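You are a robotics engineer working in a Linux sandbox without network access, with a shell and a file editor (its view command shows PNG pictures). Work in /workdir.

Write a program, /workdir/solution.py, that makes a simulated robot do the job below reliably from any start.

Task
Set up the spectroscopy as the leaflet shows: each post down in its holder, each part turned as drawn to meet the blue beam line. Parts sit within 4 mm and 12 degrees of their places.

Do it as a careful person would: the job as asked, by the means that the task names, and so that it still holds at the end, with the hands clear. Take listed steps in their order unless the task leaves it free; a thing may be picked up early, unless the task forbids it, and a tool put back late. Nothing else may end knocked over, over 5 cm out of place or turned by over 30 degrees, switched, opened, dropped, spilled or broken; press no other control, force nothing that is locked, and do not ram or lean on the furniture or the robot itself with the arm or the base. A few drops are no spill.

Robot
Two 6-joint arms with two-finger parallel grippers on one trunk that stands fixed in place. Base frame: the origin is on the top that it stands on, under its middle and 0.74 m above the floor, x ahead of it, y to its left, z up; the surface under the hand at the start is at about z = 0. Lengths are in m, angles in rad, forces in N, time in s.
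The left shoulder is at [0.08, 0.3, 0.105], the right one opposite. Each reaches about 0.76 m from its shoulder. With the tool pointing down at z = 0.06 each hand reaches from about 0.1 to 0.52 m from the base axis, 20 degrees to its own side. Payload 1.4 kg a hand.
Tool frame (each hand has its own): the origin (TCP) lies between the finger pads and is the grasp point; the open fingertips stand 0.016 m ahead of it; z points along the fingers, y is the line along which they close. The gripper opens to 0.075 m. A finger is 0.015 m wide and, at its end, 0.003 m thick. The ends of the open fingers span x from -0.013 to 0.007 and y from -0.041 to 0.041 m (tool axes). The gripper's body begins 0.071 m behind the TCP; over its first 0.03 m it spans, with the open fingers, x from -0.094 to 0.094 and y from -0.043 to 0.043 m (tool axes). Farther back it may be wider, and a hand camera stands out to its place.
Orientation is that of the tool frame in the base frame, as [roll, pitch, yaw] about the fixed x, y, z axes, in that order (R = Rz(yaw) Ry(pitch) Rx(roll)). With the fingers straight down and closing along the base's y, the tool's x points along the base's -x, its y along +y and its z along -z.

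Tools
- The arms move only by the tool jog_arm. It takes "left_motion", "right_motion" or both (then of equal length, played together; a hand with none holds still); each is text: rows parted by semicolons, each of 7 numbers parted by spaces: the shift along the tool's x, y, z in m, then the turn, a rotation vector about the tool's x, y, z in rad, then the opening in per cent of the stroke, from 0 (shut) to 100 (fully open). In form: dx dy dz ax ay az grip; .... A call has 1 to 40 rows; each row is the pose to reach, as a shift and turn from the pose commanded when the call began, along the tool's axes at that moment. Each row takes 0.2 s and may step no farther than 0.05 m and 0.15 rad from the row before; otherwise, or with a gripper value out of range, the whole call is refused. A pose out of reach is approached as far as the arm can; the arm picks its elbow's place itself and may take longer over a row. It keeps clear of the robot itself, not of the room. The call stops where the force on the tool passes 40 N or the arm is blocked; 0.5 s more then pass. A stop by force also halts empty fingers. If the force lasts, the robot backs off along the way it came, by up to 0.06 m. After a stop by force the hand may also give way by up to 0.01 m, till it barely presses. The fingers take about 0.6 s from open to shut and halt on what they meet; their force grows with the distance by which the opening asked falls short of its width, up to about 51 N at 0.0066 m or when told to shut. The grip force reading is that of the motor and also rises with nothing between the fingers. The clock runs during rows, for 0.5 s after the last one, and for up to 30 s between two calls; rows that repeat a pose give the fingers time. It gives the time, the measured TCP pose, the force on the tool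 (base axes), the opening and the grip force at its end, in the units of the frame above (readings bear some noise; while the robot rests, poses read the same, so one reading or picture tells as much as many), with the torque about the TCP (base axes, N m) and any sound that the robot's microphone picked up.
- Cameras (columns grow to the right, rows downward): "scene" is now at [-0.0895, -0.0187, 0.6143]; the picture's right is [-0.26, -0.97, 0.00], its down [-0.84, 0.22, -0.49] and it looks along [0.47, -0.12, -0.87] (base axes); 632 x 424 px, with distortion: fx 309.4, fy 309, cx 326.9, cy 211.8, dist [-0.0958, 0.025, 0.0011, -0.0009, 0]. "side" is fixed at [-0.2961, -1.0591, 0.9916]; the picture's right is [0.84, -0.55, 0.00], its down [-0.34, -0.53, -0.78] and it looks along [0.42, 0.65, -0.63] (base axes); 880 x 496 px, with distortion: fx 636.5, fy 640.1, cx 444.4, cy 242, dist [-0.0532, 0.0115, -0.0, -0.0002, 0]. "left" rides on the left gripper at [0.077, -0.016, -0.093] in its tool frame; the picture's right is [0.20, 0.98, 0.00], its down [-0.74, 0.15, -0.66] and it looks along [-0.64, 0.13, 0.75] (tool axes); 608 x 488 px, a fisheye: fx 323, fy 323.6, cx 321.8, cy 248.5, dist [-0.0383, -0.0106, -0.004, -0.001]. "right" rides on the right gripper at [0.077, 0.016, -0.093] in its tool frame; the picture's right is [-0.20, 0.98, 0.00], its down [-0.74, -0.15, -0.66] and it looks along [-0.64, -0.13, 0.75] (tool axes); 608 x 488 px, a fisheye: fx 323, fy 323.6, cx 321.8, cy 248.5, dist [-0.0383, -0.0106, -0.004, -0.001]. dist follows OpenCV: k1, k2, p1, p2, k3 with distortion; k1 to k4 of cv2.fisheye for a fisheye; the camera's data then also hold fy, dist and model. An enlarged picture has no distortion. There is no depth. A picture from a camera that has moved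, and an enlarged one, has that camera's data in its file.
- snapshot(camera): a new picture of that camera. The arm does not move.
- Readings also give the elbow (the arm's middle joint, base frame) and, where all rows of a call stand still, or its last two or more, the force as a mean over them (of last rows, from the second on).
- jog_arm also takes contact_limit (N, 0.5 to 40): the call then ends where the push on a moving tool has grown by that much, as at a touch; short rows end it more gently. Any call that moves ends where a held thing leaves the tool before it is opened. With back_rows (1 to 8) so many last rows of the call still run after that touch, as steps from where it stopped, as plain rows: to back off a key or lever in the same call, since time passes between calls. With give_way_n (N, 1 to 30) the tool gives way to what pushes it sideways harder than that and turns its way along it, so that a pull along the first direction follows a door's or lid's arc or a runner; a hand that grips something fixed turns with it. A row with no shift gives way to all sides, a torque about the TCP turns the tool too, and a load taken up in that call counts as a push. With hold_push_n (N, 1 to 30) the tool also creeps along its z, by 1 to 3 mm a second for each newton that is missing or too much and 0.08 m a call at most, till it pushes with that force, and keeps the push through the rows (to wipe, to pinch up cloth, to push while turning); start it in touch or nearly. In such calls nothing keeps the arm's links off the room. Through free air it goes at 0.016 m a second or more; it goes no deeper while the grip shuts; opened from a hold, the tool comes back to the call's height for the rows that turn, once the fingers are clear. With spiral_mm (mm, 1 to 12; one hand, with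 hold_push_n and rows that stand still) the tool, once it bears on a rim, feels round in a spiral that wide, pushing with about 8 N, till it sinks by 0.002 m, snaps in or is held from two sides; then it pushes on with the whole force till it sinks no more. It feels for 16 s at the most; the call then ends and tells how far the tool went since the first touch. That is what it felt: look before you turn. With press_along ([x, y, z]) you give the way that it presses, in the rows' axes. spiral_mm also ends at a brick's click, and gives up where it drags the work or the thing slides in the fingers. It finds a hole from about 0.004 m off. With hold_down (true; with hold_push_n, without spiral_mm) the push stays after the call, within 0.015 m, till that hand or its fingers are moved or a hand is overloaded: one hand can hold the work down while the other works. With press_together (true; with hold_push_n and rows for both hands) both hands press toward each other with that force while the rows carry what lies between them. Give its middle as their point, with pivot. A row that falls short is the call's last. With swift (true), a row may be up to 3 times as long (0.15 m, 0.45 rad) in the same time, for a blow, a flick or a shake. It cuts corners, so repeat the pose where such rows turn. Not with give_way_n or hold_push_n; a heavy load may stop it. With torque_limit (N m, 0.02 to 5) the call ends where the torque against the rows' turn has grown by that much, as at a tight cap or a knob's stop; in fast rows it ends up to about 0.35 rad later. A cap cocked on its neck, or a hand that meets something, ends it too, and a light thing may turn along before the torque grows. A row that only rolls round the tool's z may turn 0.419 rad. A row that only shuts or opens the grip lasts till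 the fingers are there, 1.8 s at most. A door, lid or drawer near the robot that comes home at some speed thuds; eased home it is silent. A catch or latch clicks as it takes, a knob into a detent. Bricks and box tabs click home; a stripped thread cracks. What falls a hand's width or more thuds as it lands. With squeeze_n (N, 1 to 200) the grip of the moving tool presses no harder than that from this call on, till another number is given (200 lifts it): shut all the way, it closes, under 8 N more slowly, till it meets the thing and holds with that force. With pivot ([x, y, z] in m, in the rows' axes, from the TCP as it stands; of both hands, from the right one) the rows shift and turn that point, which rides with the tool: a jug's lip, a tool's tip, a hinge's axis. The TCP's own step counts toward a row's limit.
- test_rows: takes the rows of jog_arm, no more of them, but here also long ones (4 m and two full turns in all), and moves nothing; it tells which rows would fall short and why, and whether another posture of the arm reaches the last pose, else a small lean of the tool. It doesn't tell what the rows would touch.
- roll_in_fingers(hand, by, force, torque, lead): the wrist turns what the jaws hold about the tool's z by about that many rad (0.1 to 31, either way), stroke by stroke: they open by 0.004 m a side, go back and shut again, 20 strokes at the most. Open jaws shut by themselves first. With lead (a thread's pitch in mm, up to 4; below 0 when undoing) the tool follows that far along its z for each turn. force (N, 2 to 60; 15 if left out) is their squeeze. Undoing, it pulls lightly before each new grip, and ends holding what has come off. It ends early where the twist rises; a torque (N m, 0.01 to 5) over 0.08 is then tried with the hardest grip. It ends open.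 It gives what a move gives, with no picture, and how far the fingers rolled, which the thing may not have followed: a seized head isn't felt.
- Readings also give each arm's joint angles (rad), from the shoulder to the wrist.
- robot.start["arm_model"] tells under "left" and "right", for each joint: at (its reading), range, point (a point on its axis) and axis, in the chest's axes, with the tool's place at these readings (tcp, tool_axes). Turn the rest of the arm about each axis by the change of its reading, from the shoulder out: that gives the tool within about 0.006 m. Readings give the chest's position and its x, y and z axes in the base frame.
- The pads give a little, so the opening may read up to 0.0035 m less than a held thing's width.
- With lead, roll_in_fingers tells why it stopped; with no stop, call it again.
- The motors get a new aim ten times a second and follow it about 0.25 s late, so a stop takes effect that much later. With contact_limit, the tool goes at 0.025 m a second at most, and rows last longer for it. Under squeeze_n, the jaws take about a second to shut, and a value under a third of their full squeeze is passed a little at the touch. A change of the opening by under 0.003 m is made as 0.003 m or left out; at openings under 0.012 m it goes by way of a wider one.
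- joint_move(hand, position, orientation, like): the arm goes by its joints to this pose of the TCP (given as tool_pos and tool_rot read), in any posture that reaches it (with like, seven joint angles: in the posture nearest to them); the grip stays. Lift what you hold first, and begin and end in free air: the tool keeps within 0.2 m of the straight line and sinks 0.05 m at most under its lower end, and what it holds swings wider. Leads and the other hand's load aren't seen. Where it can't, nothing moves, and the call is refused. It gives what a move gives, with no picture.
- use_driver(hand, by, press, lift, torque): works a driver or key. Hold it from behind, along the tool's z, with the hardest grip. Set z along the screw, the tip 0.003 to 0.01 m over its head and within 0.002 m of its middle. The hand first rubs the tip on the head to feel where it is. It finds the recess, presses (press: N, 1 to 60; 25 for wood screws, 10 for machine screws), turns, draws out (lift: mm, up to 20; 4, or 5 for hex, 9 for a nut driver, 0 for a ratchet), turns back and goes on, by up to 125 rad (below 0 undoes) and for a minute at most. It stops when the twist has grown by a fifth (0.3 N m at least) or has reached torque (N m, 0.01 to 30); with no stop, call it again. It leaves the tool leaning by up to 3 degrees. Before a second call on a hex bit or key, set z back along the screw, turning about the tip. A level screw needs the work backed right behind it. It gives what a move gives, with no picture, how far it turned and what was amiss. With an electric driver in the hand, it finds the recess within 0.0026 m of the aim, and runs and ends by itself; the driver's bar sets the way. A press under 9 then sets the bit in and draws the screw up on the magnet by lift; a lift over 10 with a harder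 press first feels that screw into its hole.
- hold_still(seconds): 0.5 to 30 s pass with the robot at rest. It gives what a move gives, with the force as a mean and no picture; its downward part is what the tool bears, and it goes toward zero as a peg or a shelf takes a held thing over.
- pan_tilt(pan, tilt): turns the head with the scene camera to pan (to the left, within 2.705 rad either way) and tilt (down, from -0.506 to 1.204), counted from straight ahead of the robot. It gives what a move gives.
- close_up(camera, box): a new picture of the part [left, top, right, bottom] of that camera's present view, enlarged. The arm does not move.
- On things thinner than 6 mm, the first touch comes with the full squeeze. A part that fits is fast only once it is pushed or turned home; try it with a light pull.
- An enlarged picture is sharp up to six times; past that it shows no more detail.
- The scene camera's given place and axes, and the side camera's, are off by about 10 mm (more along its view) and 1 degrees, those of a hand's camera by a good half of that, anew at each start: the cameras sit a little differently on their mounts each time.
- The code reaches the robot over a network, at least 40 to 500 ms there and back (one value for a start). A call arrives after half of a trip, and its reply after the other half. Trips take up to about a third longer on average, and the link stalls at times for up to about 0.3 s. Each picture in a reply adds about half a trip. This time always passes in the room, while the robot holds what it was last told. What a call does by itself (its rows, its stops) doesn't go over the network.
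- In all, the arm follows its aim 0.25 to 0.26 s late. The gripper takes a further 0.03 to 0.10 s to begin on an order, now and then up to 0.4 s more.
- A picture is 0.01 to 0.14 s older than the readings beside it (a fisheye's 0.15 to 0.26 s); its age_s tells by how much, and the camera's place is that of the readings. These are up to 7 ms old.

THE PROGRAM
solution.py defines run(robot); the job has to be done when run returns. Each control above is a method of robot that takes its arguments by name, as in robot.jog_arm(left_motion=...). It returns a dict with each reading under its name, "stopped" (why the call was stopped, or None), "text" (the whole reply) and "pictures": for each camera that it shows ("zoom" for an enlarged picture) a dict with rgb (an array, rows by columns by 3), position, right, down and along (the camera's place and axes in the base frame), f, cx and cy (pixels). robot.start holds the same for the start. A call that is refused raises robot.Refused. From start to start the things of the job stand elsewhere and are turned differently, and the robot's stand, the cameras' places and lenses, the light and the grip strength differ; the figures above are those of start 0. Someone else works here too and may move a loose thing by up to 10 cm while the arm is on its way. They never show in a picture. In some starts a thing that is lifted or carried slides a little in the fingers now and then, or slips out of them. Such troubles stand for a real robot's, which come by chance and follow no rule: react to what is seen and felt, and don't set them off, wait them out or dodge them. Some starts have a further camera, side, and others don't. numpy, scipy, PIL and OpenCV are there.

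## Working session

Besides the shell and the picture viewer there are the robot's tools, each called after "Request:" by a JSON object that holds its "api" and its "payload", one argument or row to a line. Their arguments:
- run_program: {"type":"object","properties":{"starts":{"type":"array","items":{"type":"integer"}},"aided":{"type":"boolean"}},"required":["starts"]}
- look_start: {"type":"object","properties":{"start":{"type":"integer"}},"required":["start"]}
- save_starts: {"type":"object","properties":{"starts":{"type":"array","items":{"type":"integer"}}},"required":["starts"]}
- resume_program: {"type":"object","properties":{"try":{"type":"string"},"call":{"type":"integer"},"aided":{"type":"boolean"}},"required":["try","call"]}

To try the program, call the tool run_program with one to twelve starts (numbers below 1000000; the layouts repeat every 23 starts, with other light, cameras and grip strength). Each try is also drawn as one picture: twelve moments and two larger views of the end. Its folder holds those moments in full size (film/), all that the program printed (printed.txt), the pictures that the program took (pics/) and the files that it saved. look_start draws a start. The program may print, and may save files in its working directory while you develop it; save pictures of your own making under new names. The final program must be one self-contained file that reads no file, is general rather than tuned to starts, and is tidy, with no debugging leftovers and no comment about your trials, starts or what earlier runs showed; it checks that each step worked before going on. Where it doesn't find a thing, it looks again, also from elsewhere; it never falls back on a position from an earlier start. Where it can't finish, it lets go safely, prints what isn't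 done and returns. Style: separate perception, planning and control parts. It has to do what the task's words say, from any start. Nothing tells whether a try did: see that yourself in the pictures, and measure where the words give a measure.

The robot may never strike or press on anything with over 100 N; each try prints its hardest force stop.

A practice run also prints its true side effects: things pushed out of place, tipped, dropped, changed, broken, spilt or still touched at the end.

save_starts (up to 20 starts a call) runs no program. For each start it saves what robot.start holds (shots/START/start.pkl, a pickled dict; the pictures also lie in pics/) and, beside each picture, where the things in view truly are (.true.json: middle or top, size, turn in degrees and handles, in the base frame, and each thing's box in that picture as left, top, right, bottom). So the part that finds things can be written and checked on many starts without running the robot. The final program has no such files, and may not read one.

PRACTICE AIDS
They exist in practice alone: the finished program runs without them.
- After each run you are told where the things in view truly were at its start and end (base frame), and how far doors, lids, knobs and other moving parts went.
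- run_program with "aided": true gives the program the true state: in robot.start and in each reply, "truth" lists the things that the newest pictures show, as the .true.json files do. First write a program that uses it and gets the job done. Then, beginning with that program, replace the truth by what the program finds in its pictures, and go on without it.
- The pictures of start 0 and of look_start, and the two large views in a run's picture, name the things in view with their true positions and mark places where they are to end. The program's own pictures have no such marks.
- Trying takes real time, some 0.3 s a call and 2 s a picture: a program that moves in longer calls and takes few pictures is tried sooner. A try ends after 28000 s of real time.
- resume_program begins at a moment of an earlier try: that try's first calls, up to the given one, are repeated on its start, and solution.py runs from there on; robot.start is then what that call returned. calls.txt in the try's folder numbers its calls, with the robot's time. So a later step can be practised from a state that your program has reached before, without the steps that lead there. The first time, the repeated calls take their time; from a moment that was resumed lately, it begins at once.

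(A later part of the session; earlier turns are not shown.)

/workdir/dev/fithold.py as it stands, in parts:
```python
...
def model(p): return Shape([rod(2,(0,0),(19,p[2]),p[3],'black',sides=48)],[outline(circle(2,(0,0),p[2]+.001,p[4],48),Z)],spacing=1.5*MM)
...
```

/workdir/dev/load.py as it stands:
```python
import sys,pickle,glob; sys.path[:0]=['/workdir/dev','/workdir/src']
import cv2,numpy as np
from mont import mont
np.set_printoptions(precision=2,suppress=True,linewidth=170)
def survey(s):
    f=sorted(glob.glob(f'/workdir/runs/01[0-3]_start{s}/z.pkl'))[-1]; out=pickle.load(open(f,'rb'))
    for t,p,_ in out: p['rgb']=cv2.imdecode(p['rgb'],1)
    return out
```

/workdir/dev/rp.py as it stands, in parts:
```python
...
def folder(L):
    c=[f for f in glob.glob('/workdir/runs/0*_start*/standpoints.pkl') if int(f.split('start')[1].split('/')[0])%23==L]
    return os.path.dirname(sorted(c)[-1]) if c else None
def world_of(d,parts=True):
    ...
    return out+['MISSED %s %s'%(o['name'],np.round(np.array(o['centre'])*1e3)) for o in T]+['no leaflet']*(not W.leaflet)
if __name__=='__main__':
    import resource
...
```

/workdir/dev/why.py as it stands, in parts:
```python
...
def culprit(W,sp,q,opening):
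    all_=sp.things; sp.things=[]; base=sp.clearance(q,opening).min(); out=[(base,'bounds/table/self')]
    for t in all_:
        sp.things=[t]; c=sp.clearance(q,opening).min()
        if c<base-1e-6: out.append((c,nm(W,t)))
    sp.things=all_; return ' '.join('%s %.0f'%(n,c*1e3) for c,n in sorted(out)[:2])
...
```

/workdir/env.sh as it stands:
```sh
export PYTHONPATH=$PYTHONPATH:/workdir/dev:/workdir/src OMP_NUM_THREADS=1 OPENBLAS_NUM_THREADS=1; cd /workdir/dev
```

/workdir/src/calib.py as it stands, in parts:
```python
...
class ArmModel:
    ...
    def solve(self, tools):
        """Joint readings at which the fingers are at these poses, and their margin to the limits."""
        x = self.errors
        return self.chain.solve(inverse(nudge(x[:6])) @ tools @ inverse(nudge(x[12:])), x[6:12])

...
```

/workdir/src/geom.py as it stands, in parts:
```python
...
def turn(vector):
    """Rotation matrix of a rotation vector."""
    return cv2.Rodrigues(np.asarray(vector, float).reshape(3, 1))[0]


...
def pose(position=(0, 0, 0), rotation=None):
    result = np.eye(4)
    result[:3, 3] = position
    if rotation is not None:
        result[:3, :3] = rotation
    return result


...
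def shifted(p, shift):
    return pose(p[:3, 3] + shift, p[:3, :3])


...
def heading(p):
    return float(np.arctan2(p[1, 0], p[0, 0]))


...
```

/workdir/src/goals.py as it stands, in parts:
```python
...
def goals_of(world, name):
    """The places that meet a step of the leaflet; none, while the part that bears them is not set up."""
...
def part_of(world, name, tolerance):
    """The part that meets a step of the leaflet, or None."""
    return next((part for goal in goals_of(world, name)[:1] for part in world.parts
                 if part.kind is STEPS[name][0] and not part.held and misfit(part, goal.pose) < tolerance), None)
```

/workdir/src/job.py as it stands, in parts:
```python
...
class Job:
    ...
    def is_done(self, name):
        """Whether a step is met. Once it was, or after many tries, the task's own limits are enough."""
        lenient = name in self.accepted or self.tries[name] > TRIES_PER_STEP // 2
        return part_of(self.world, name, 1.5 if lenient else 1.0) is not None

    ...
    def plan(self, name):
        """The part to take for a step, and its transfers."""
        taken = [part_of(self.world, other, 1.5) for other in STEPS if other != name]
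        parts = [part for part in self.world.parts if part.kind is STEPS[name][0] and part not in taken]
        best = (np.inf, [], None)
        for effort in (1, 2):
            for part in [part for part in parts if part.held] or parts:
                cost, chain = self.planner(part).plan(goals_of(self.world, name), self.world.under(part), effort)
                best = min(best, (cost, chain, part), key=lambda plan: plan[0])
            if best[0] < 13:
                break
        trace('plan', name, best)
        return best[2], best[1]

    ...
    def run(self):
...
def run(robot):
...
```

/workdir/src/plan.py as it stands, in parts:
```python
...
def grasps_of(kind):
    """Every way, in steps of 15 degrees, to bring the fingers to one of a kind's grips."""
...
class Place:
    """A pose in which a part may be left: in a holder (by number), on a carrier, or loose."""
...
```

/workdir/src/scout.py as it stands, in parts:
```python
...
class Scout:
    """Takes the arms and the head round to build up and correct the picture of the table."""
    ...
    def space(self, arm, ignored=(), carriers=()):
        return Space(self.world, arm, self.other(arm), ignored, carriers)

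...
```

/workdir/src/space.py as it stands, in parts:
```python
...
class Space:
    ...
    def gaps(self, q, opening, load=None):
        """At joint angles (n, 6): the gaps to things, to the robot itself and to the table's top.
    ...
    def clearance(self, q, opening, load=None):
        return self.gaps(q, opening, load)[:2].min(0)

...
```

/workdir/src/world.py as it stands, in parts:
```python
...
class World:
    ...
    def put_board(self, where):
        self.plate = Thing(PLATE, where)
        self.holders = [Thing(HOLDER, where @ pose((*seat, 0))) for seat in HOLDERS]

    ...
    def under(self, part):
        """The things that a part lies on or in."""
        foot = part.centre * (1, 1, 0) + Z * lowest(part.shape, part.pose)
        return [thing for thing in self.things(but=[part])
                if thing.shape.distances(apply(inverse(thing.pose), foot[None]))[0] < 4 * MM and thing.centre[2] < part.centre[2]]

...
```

```bash
. /workdir/env.sh; cat > t8.py <<'E'
"""offline test of the job's planning on the surveyed worlds: python t8.py [layouts]; env JIG (mm of random shift), SEED, SHOW (cost), WHY"""
from rp import *
import job, scout as sc
from job import *
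def nm(W,t): return t.kind.name if t.kind else 'plate' if t is W.plate else 'holder' if t in W.holders else 'stand' if t in W.stands else 'leaflet' if t in W.leaflet else 'foot'
def describe(t):
    T=t.target; return '%s%s w%d/%d lean %d/%d %s'%(t.arm.side[0].upper(),'~' if t.swing is not None else '',t.grasp.width*1e3,t.grasp.opening*1e3,*(np.degrees(np.arccos(-(p.pose@t.grasp.tool)[2,2])) for p in(t.source,T)),'goal' if T.final else 'H%d'%T.holder if T.holder is not None else 'table')
def culprit(W,sp,q,opening):
    all_=sp.things; sp.things=[]; g=sp.gaps(q,opening).min(1); out=[(g[0],'bounds/table'),(g[1],'self')]
    for t in all_:
        sp.things=[t]; c=sp.gaps(q,opening)[0].min()
        if c<g[0]-1e-6: out.append((c,nm(W,t)))
    sp.things=all_; return ' '.join('%s %.0f'%(n,c*1e3) for c,n in sorted(out)[:3] if c<.012)
def why(J,p,place,top=3):
    rows=[]; W=J.world
    for a in J.arms:
        sp=J.scout.space(a,[p],place.carriers)
        for g in grasps_of(p.kind):
            T=place.pose@g.tool; q,m=a.model.solve(np.array([T,T@pose(-Z*BACK),shifted(T,Z*place.lift)]))
            if m.min()>-0.15 and T[2,2]<0.1:
                c=sp.clearance(q,g.opening); rows.append((min(c.min()/.003,1+(m.min()-.03)/.03),a,g,T,q,m,c,sp))
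    for _,a,g,T,q,m,c,sp in sorted(rows,key=lambda r:-r[0])[:top]: print('      ',a.side,int(g.width*1e3),int(g.opening*1e3),T[:3,2],'m',m,'c',(c*1e3).round(),culprit(W,sp,q,g.opening))
def make(L,jig=0,seed=0):
    arms,W=world_of(folder(L)); rng=np.random.default_rng(seed*100+L)
    M=pose((*rng.normal(size=2)*jig*MM,0),turn(Z*rng.normal()*jig*0.002))
    W.put_board(M@W.board)
    for t in W.stands+W.leaflet+W.parts: t.pose=M@t.pose
    for a in arms: a.permits=lambda *x,**k:True; a.model.calibrated=True
    S=Scout.__new__(Scout); S.arms,S.world,S.random=arms,W,np.random.default_rng(1); S.survey=S.review=lambda:None
    sc.Scout,keep=(lambda r:S),job.Scout; job.Scout=sc.Scout; J=Job(None); job.Scout=sc.Scout=keep
    return J
def play(L,jig=0,seed=0):
    J=make(L,jig,seed); W=J.world; out=[]; t0=time.process_time(); n=[0]; show=float(os.environ.get('SHOW',99))
    def carry_out(part,t):
        n[0]+=1; part.pose=t.target.pose
        if t.cost>show: out.append('   %s %.1f %s'%(part.kind.name,t.cost,describe(t)))
    J.hands.carry_out=carry_out; J.run()
    undone=[s for s in STEPS if not J.is_done(s)]
    print('L',L,'seed',seed,'transfers',n[0],'%.0fs'%(time.process_time()-t0),'UNDONE %s'%undone if undone else ''); out and print('\n'.join(out))
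    for s in undone if os.environ.get('WHY') else ():
        if goals_of(W,s):
            for p in W.parts:
                if p.kind is STEPS[s][0] and not any(part_of(W,o,1.5) is p for o in STEPS):
                    print('   ',s,p.centre*1e3,np.round(np.degrees(heading(p.pose))),p.pose[2,:3]); why(J,p,Place(p.pose,carriers=W.under(p)),3)
            print('     goal'); why(J,p,goals_of(W,s)[0],1)
    sys.stdout.flush(); return J
if __name__=='__main__':
    for seed in map(int,os.environ.get('SEED','0').split()):
        for L in [int(a) for a in sys.argv[1:]] or range(23):
            if folder(L): play(L,float(os.environ.get('JIG',0)),seed)
E
(WHY=1 python t8.py 0 1 2 3 4 5 6 7 8 9 10 > /tmp/a.txt 2>&1 &  WHY=1 python t8.py 11 12 13 14 15 16 17 18 19 20 21 > /tmp/b.txt 2>&1; wait); cat /tmp/a.txt /tmp/b.txt | cut -c1-170
```

```text
L 0 seed 0 transfers 15 17s UNDONE ['iris']
    iris [269.01 119.47  14.47] 165.0 [ 0.9  -0.43  0.1 ]
       right 12 28 [ 0.92  0.17 -0.35] m [0.44 0.39 0.44] c [-13.  17.  -4.] bounds/table -13
       left 12 28 [ 0.94 -0.09 -0.33] m [0.23 0.32 0.27] c [-14.   8.  -4.] bounds/table -14 self 8
       right 12 28 [ 0.84  0.42 -0.34] m [0.66 0.59 0.66] c [-14.  -5.  -7.] bounds/table -14
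     goal
       right 34 50 [ 0.25  0.05 -0.97] m [0.48 0.34 0.32] c [25. 25. 25.] 
L 1 seed 0 transfers 16 14s UNDONE ['front mirror']
    front mirror [ 562.55 -201.96   22.43] -59.0 [-1.   -0.01 -0.  ]
       right 40 56 [ 0.59  0.8  -0.  ] m [ 0.06 -0.01  0.14] c [-87. -86. -24.] bounds/table -87
       right 40 56 [0.99 0.15 0.  ] m [ 0.01 -0.12  0.1 ] c [-86. -87. -22.] bounds/table -87
       left 40 56 [ 0.99 -0.11  0.01] m [0.25 0.49 0.32] c [-87. -87. -24.] bounds/table -87
     goal
       left 44 60 [ 0.17 -0.19 -0.97] m [0.34 0.32 0.34] c [25. 25. 25.] 
L 2 seed 0 transfers 11 12s UNDONE ['front mirror', 'cell', 'jacket']
    front mirror [ 343.41 -142.15   23.1 ] 123.0 [-0.9  -0.25  0.34]
       right 50 66 [ 0.25  0.17 -0.95] m [0.07 0.08 0.07] c [-14.  -2.  -3.] iris -14 plate -0 holder 0
       left 40 56 [ 0.96 -0.05 -0.27] m [ 0.07 -0.12  0.07] c [ -8. -15.  -1.] holder -15 waveplate -10 bounds/table -8
       right 50 66 [ 0.47  0.05 -0.88] m [0.22 0.28 0.22] c [-16. -17.  -7.] waveplate -17 iris -16 holder -4
     goal
       right 50 66 [ 0.6   0.37 -0.71] m [0.49 0.44 0.49] c [25. 25. 25.] 
    cell [ 179.03 -249.73   12.45] 54.0 [-0.  0.  1.]
       right 25 41 [-0.3  -0.4  -0.87] m [0.37 0.21 0.24] c [2. 6. 6.] iris 2 bounds/table 9
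       left 25 41 [-0.42 -0.57 -0.71] m [0.59 0.62 0.5 ] c [0. 4. 7.] bounds/table 0
       right 25 41 [-0.24  0.17 -0.96] m [0.04 0.08 0.04] c [-6.  6. -3.] bounds/table -6 self -3
     goal
       left 50 66 [ 0.69 -0.16 -0.71] m [0.37 0.33 0.37] c [25. 25. 25.] 
L 3 seed 0 transfers 18 12s 
L 4 seed 0 transfers 13 5s UNDONE ['cell', 'jacket']
    cell [530.3  -37.    12.08] 72.0 [ 0. -0.  1.]
       right 25 41 [ 0.16  0.48 -0.86] m [0.51 0.51 0.39] c [ 1. 25. 25.] bounds/table 1
       right 25 41 [ 0.22  0.67 -0.7 ] m [0.89 0.85 0.83] c [-0. 21. 25.] bounds/table -0
       left 25 41 [ 0.28 -0.09 -0.96] m [0.26 0.23 0.09] c [-7. 21. 25.] bounds/table -7
     goal
       left 42 58 [ 0.5  -0.06 -0.87] m [0.48 0.44 0.48] c [25. 25. 25.] 
L 5 seed 0 transfers 16 6s 
L 6 seed 0 transfers 14 7s UNDONE ['cube', 'cell', 'jacket']
    cube [ 440.82 -322.42   10.11] 49.0 [0. 0. 1.]
       right 20 36 [ 0.17  0.2  -0.97] m [0.   0.03 0.  ] c [-2. 16.  9.] stand -2 mirror 9 plate 9
       right 20 36 [-0.2   0.17 -0.96] m [ 0.15 -0.02  0.05] c [-2. 10. 13.] stand -2 leaflet -1 mirror 2
       right 20 36 [ 0.32  0.38 -0.87] m [0.63 0.61 0.63] c [-2.  9. -3.] mirror -3 stand 3 plate 7
     goal
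       right 36 52 [ 0.24  0.26 -0.94] m [0.35 0.35 0.35] c [25. 25. 25.] 
    cell [ 609.69 -435.26   12.48] 10.0 [0. 0. 1.]
       right 25 41 [ 0.49  0.08 -0.87] m [0.47 0.52 0.35] c [ 2. 11. 10.] bounds/table 2
       right 25 41 [ 0.54 -0.17 -0.83] m [0.74 0.82 0.66] c [-14. -16. -13.] leaflet -16 bounds/table -14
       right 25 41 [ 0.7   0.12 -0.71] m [0.89 0.84 0.89] c [-25.   2.   5.] stand -25 bounds/table 1
     goal
       right 36 52 [ 0.24  0.26 -0.94] m [0.49 0.35 0.36] c [25. 25. 25.] 
L 7 seed 0 transfers 10 17s UNDONE ['cradle', 'front mirror', 'cell', 'jacket']
    cradle [602.01 600.68  36.01] 117.0 [-0. -0.  1.]
     goal
       left 32 48 [ 0.26  0.   -0.97] m [0.59 0.45 0.43] c [22. 25. 25.] 
    front mirror [408.81 650.55  23.93] -119.0 [1.   0.01 0.  ]
       left 50 66 [-0.17  0.2  -0.97] m [ 0.17 -0.03  0.03] c [25. 25. 25.] 
       left 50 66 [-0.33  0.38 -0.86] m [ 0.15 -0.07 -0.02] c [25. 25. 25.] 
       left 50 66 [-0.47  0.53 -0.7 ] m [ 0.13 -0.11 -0.02] c [ 9. 25. 25.] stand 9
     goal
       right 32 48 [-0.5   0.5  -0.71] m [0.44 0.3  0.32] c [25. 25. 25.] 
L 8 seed 0 transfers 13 8s UNDONE ['front mirror']
    front mirror [ 529.32 -318.98   24.98] -105.0 [ 0.01 -1.   -0.01]
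       right 44 60 [ 0.24 -0.07 -0.97] m [0.48 0.37 0.35] c [25. 25. 25.] 
       right 44 60 [ 0.48 -0.14 -0.87] m [0.82 0.78 0.82] c [24. 25. 25.] 
       right 44 60 [ 0.68 -0.19 -0.71] m [0.74 0.69 0.74] c [-12.  15.  18.] stand -12
     goal
       left 36 52 [-0.19 -0.17 -0.97] m [0.27 0.19 0.19] c [19. 25. 25.] 
L 9 seed 0 transfers 11 26s UNDONE ['back mirror', 'front mirror', 'cell', 'jacket']
    back mirror [ 413.23 -530.77   22.33] 87.0 [ 1.    0.01 -0.  ]
       right 50 66 [ 0.46  0.19 -0.87] m [0.72 0.6  0.61] c [ 3. 25. 25.] stand 3
       right 50 66 [ 0.65  0.27 -0.71] m [0.74 0.71 0.74] c [ 2. 25. 25.] stand 2
       right 50 66 [ 0.65  0.27 -0.71] m [0.74 0.71 0.74] c [ 1. 25. 25.] stand 1
    back mirror [  75.64 -467.73   22.59] 136.0 [ 1.   -0.    0.01]
       right 50 66 [-0.05  0.49 -0.87] m [ 0.1  -0.05 -0.  ] c [17. -2. 17.] bounds/table -2
       right 50 66 [ 0.06 -0.5  -0.86] m [0.25 0.22 0.25] c [  4. -15.   4.] self -15
       right 50 66 [ 0.08 -0.71 -0.7 ] m [0.17 0.12 0.17] c [ -8. -31.  -4.] self -31
     goal
       right 36 52 [ 0.16  0.21 -0.97] m [0.49 0.34 0.32] c [19. 25. 25.] 
    front mirror [ 413.23 -530.77   22.33] 87.0 [ 1.    0.01 -0.  ]
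       right 50 66 [ 0.46  0.19 -0.87] m [0.72 0.6  0.61] c [ 3. 25. 25.] stand 3
       right 50 66 [ 0.65  0.27 -0.71] m [0.74 0.71 0.74] c [ 2. 25. 25.] stand 2
       right 50 66 [ 0.65  0.27 -0.71] m [0.74 0.71 0.74] c [ 1. 25. 25.] stand 1
    front mirror [  75.64 -467.73   22.59] 136.0 [ 1.   -0.    0.01]
       right 50 66 [-0.05  0.49 -0.87] m [ 0.1  -0.05 -0.  ] c [17. -2. 17.] bounds/table -2
       right 50 66 [ 0.06 -0.5  -0.86] m [0.25 0.22 0.25] c [  4. -15.   4.] self -15
       right 50 66 [ 0.08 -0.71 -0.7 ] m [0.17 0.12 0.17] c [ -8. -31.  -4.] self -31
     goal
       right 36 52 [ 0.21 -0.16 -0.97] m [0.27 0.26 0.26] c [19. 25. 25.] 
    cell [ 547.93 -453.42   12.42] 114.0 [-0. -0.  1.]
       right 25 41 [ 0.2  -0.46 -0.87] m [0.6  0.55 0.5 ] c [2. 1. 2.] leaflet 1 bounds/table 2
       right 25 41 [ 0.27  0.12 -0.96] m [0.25 0.16 0.06] c [-6. 25. 25.] bounds/table -6
       right 25 41 [ 0.29 -0.65 -0.71] m [0.86 0.84 0.85] c [-7.  1.  5.] leaflet -7 bounds/table 1
     goal
       left 36 52 [ 0.28 -0.47 -0.84] m [0.63 0.53 0.49] c [25. 25. 25.] 
L 10 seed 0 transfers 18 21s 
L 11 seed 0 transfers 13 9s UNDONE ['front mirror']
    front mirror [191.42 351.31  22.11] -57.0 [ 1.   -0.02  0.  ]
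       left 50 66 [-0.41 -0.29 -0.87] m [0.15 0.   0.04] c [25. 25. 25.] 
       left 50 66 [ 0.39  0.31 -0.87] m [0.21 0.17 0.21] c [  1. -14.   1.] self -14
       left 50 66 [ 0.56  0.44 -0.71] m [0.13 0.08 0.13] c [ -5. -21.  -5.] self -21
     goal
       right 36 52 [ 0.19  0.17 -0.97] m [0.52 0.39 0.35] c [19. 25. 25.] 
L 12 seed 0 transfers 12 15s UNDONE ['front mirror', 'cell', 'jacket']
    front mirror [ 477.39 -179.74   26.78] -22.0 [ 0. -1.  0.]
       right 44 60 [ 0. -0. -1.] m [0.25 0.09 0.12] c [-6. -3. -4.] mirror -6 plate 7 leaflet 8
       right 44 60 [ 0.26  0.66 -0.71] m [0.72 0.69 0.72] c [-11.  -4.  -2.] mirror -11 stand -7 plate 4
       right 44 60 [ 0.18  0.46 -0.87] m [0.01 0.06 0.01] c [-14.  -3.  -1.] mirror -14 plate 1 holder 5
     goal
       right 20 36 [-0.35  0.36 -0.87] m [0.42 0.26 0.26] c [ 6. 15. 18.] holder 6 plate 10
    cell [ 111.74 -129.34   12.01] 46.0 [-0.    0.59  0.81]
       right 25 41 [-0.02  0.02 -1.  ] m [0.37 0.37 0.37] c [ 7. 25. 25.] bounds/table 7
       left 25 41 [-0.02  0.02 -1.  ] m [0.34 0.19 0.23] c [ 7. 19. 19.] bounds/table 7
       right 25 41 [-0.2  -0.17 -0.96] m [0.45 0.34 0.38] c [ 6. 11. 19.] bounds/table 6
     goal
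       right 20 36 [ 0.    0.5  -0.87] m [0.53 0.4  0.4 ] c [18. 25. 25.] 
L 13 seed 0 transfers 17 10s 
L 14 seed 0 transfers 9 55s UNDONE ['end mirror', 'back mirror', 'front mirror']
    end mirror [ 192.3  -257.84   22.26] 101.0 [ 1.   -0.01  0.  ]
       right 50 66 [-0.25 -0.08 -0.97] m [0.3  0.2  0.22] c [-20.  -2.  -9.] self -20
       right 50 66 [ 0.   -0.01 -1.  ] m [0.21 0.21 0.21] c [-32. -15. -21.] self -32
       right 50 66 [ 0.   -0.01 -1.  ] m [0.21 0.21 0.21] c [-33. -16. -22.] self -33
    end mirror [ 533.12 -257.47   27.01] -116.0 [-0.01 -1.   -0.  ]
       right 44 60 [ 0.24 -0.1  -0.97] m [0.5  0.38 0.38] c [25. 25. 25.] 
       right 44 60 [ 0.45 -0.21 -0.87] m [0.82 0.79 0.82] c [21. 25. 25.] 
       right 44 60 [ 0.64 -0.3  -0.71] m [0.75 0.71 0.75] c [-10.  17.  20.] stand -10
    end mirror [596.52 336.06  26.07] -175.0 [ 1.   -0.01 -0.01]
       left 50 66 [ 0.59  0.41 -0.7 ] m [0.76 0.72 0.76] c [-1.  0.  1.] leaflet -1
       left 50 66 [ 0.59  0.41 -0.7 ] m [0.76 0.72 0.76] c [-1.  2.  2.] leaflet -1
       left 50 66 [ 0.22  0.15 -0.96] m [0.43 0.31 0.3 ] c [-2.  4.  2.] leaflet -2
     goal
       left 44 60 [-0.01 -0.26 -0.97] m [0.43 0.28 0.28] c [25. 25. 25.] 
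    back mirror [ 192.3  -257.84   22.26] 101.0 [ 1.   -0.01  0.  ]
       right 50 66 [-0.25 -0.08 -0.97] m [0.3  0.2  0.22] c [-20.  -2.  -9.] self -20
       right 50 66 [ 0.   -0.01 -1.  ] m [0.21 0.21 0.21] c [-32. -15. -21.] self -32
       right 50 66 [ 0.   -0.01 -1.  ] m [0.21 0.21 0.21] c [-33. -16. -22.] self -33
    back mirror [ 533.12 -257.47   27.01] -116.0 [-0.01 -1.   -0.  ]
       right 44 60 [ 0.24 -0.1  -0.97] m [0.5  0.38 0.38] c [25. 25. 25.] 
       right 44 60 [ 0.45 -0.21 -0.87] m [0.82 0.79 0.82] c [21. 25. 25.] 
       right 44 60 [ 0.64 -0.3  -0.71] m [0.75 0.71 0.75] c [-10.  17.  20.] stand -10
    back mirror [596.52 336.06  26.07] -175.0 [ 1.   -0.01 -0.01]
       left 50 66 [ 0.59  0.41 -0.7 ] m [0.76 0.72 0.76] c [-1.  0.  1.] leaflet -1
       left 50 66 [ 0.59  0.41 -0.7 ] m [0.76 0.72 0.76] c [-1.  2.  2.] leaflet -1
       left 50 66 [ 0.22  0.15 -0.96] m [0.43 0.31 0.3 ] c [-2.  4.  2.] leaflet -2
     goal
       right 50 66 [ 0.52  0.48 -0.71] m [0.52 0.46 0.52] c [25. 25. 25.] 
    front mirror [ 192.3  -257.84   22.26] 101.0 [ 1.   -0.01  0.  ]
       right 50 66 [-0.25 -0.08 -0.97] m [0.3  0.2  0.22] c [-20.  -2.  -9.] self -20
       right 50 66 [ 0.   -0.01 -1.  ] m [0.21 0.21 0.21] c [-32. -15. -21.] self -32
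       right 50 66 [ 0.   -0.01 -1.  ] m [0.21 0.21 0.21] c [-33. -16. -22.] self -33
    front mirror [ 533.12 -257.47   27.01] -116.0 [-0.01 -1.   -0.  ]
       right 44 60 [ 0.24 -0.1  -0.97] m [0.5  0.38 0.38] c [25. 25. 25.] 
       right 44 60 [ 0.45 -0.21 -0.87] m [0.82 0.79 0.82] c [21. 25. 25.] 
       right 44 60 [ 0.64 -0.3  -0.71] m [0.75 0.71 0.75] c [-10.  17.  20.] stand -10
    front mirror [596.52 336.06  26.07] -175.0 [ 1.   -0.01 -0.01]
       left 50 66 [ 0.59  0.41 -0.7 ] m [0.76 0.72 0.76] c [-1.  0.  1.] leaflet -1
       left 50 66 [ 0.59  0.41 -0.7 ] m [0.76 0.72 0.76] c [-1.  2.  2.] leaflet -1
       left 50 66 [ 0.22  0.15 -0.96] m [0.43 0.31 0.3 ] c [-2.  4.  2.] leaflet -2
     goal
       left 50 66 [ 0.34 -0.36 -0.87] m [0.59 0.56 0.57] c [25. 25. 25.] 
L 15 seed 0 transfers 21 23s 
L 16 seed 0 transfers 16 19s UNDONE ['front mirror']
    front mirror [540.76 457.31  22.37] -163.0 [1.   0.01 0.  ]
       left 50 66 [ 0.    0.26 -0.97] m [ 0.14 -0.12 -0.08] c [22. 16. 25.] 
       left 50 66 [-0.01  0.71 -0.71] m [0.36 0.2  0.21] c [-21. -14. -12.] leaflet -21
       left 50 66 [-0.01  0.71 -0.71] m [0.37 0.21 0.22] c [-21. -15. -13.] leaflet -21
     goal
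       right 15 31 [ 0.64  0.58 -0.5 ] m [0.83 0.79 0.83] c [17. 25. 25.] 
L 17 seed 0 transfers 20 18s 
L 18 seed 0 transfers 16 11s UNDONE ['cell', 'jacket']
    cell [282.66 -39.27  20.  ] 81.0 [0. 0. 1.]
       right 25 41 [-0.  0. -1.] m [0.5  0.36 0.39] c [25. 25. 25.] 
       right 25 41 [ 0.04  0.26 -0.97] m [0.61 0.59 0.61] c [21. 25. 25.] 
       left 25 41 [-0.  0. -1.] m [0.3  0.16 0.19] c [25. 25. 25.] 
     goal
       left 44 60 [ 0.5  -0.   -0.87] m [0.6  0.48 0.48] c [25. 25. 25.] 
L 19 seed 0 transfers 18 11s 
L 20 seed 0 transfers 18 8s 
L 21 seed 0 transfers 17 11s 
```

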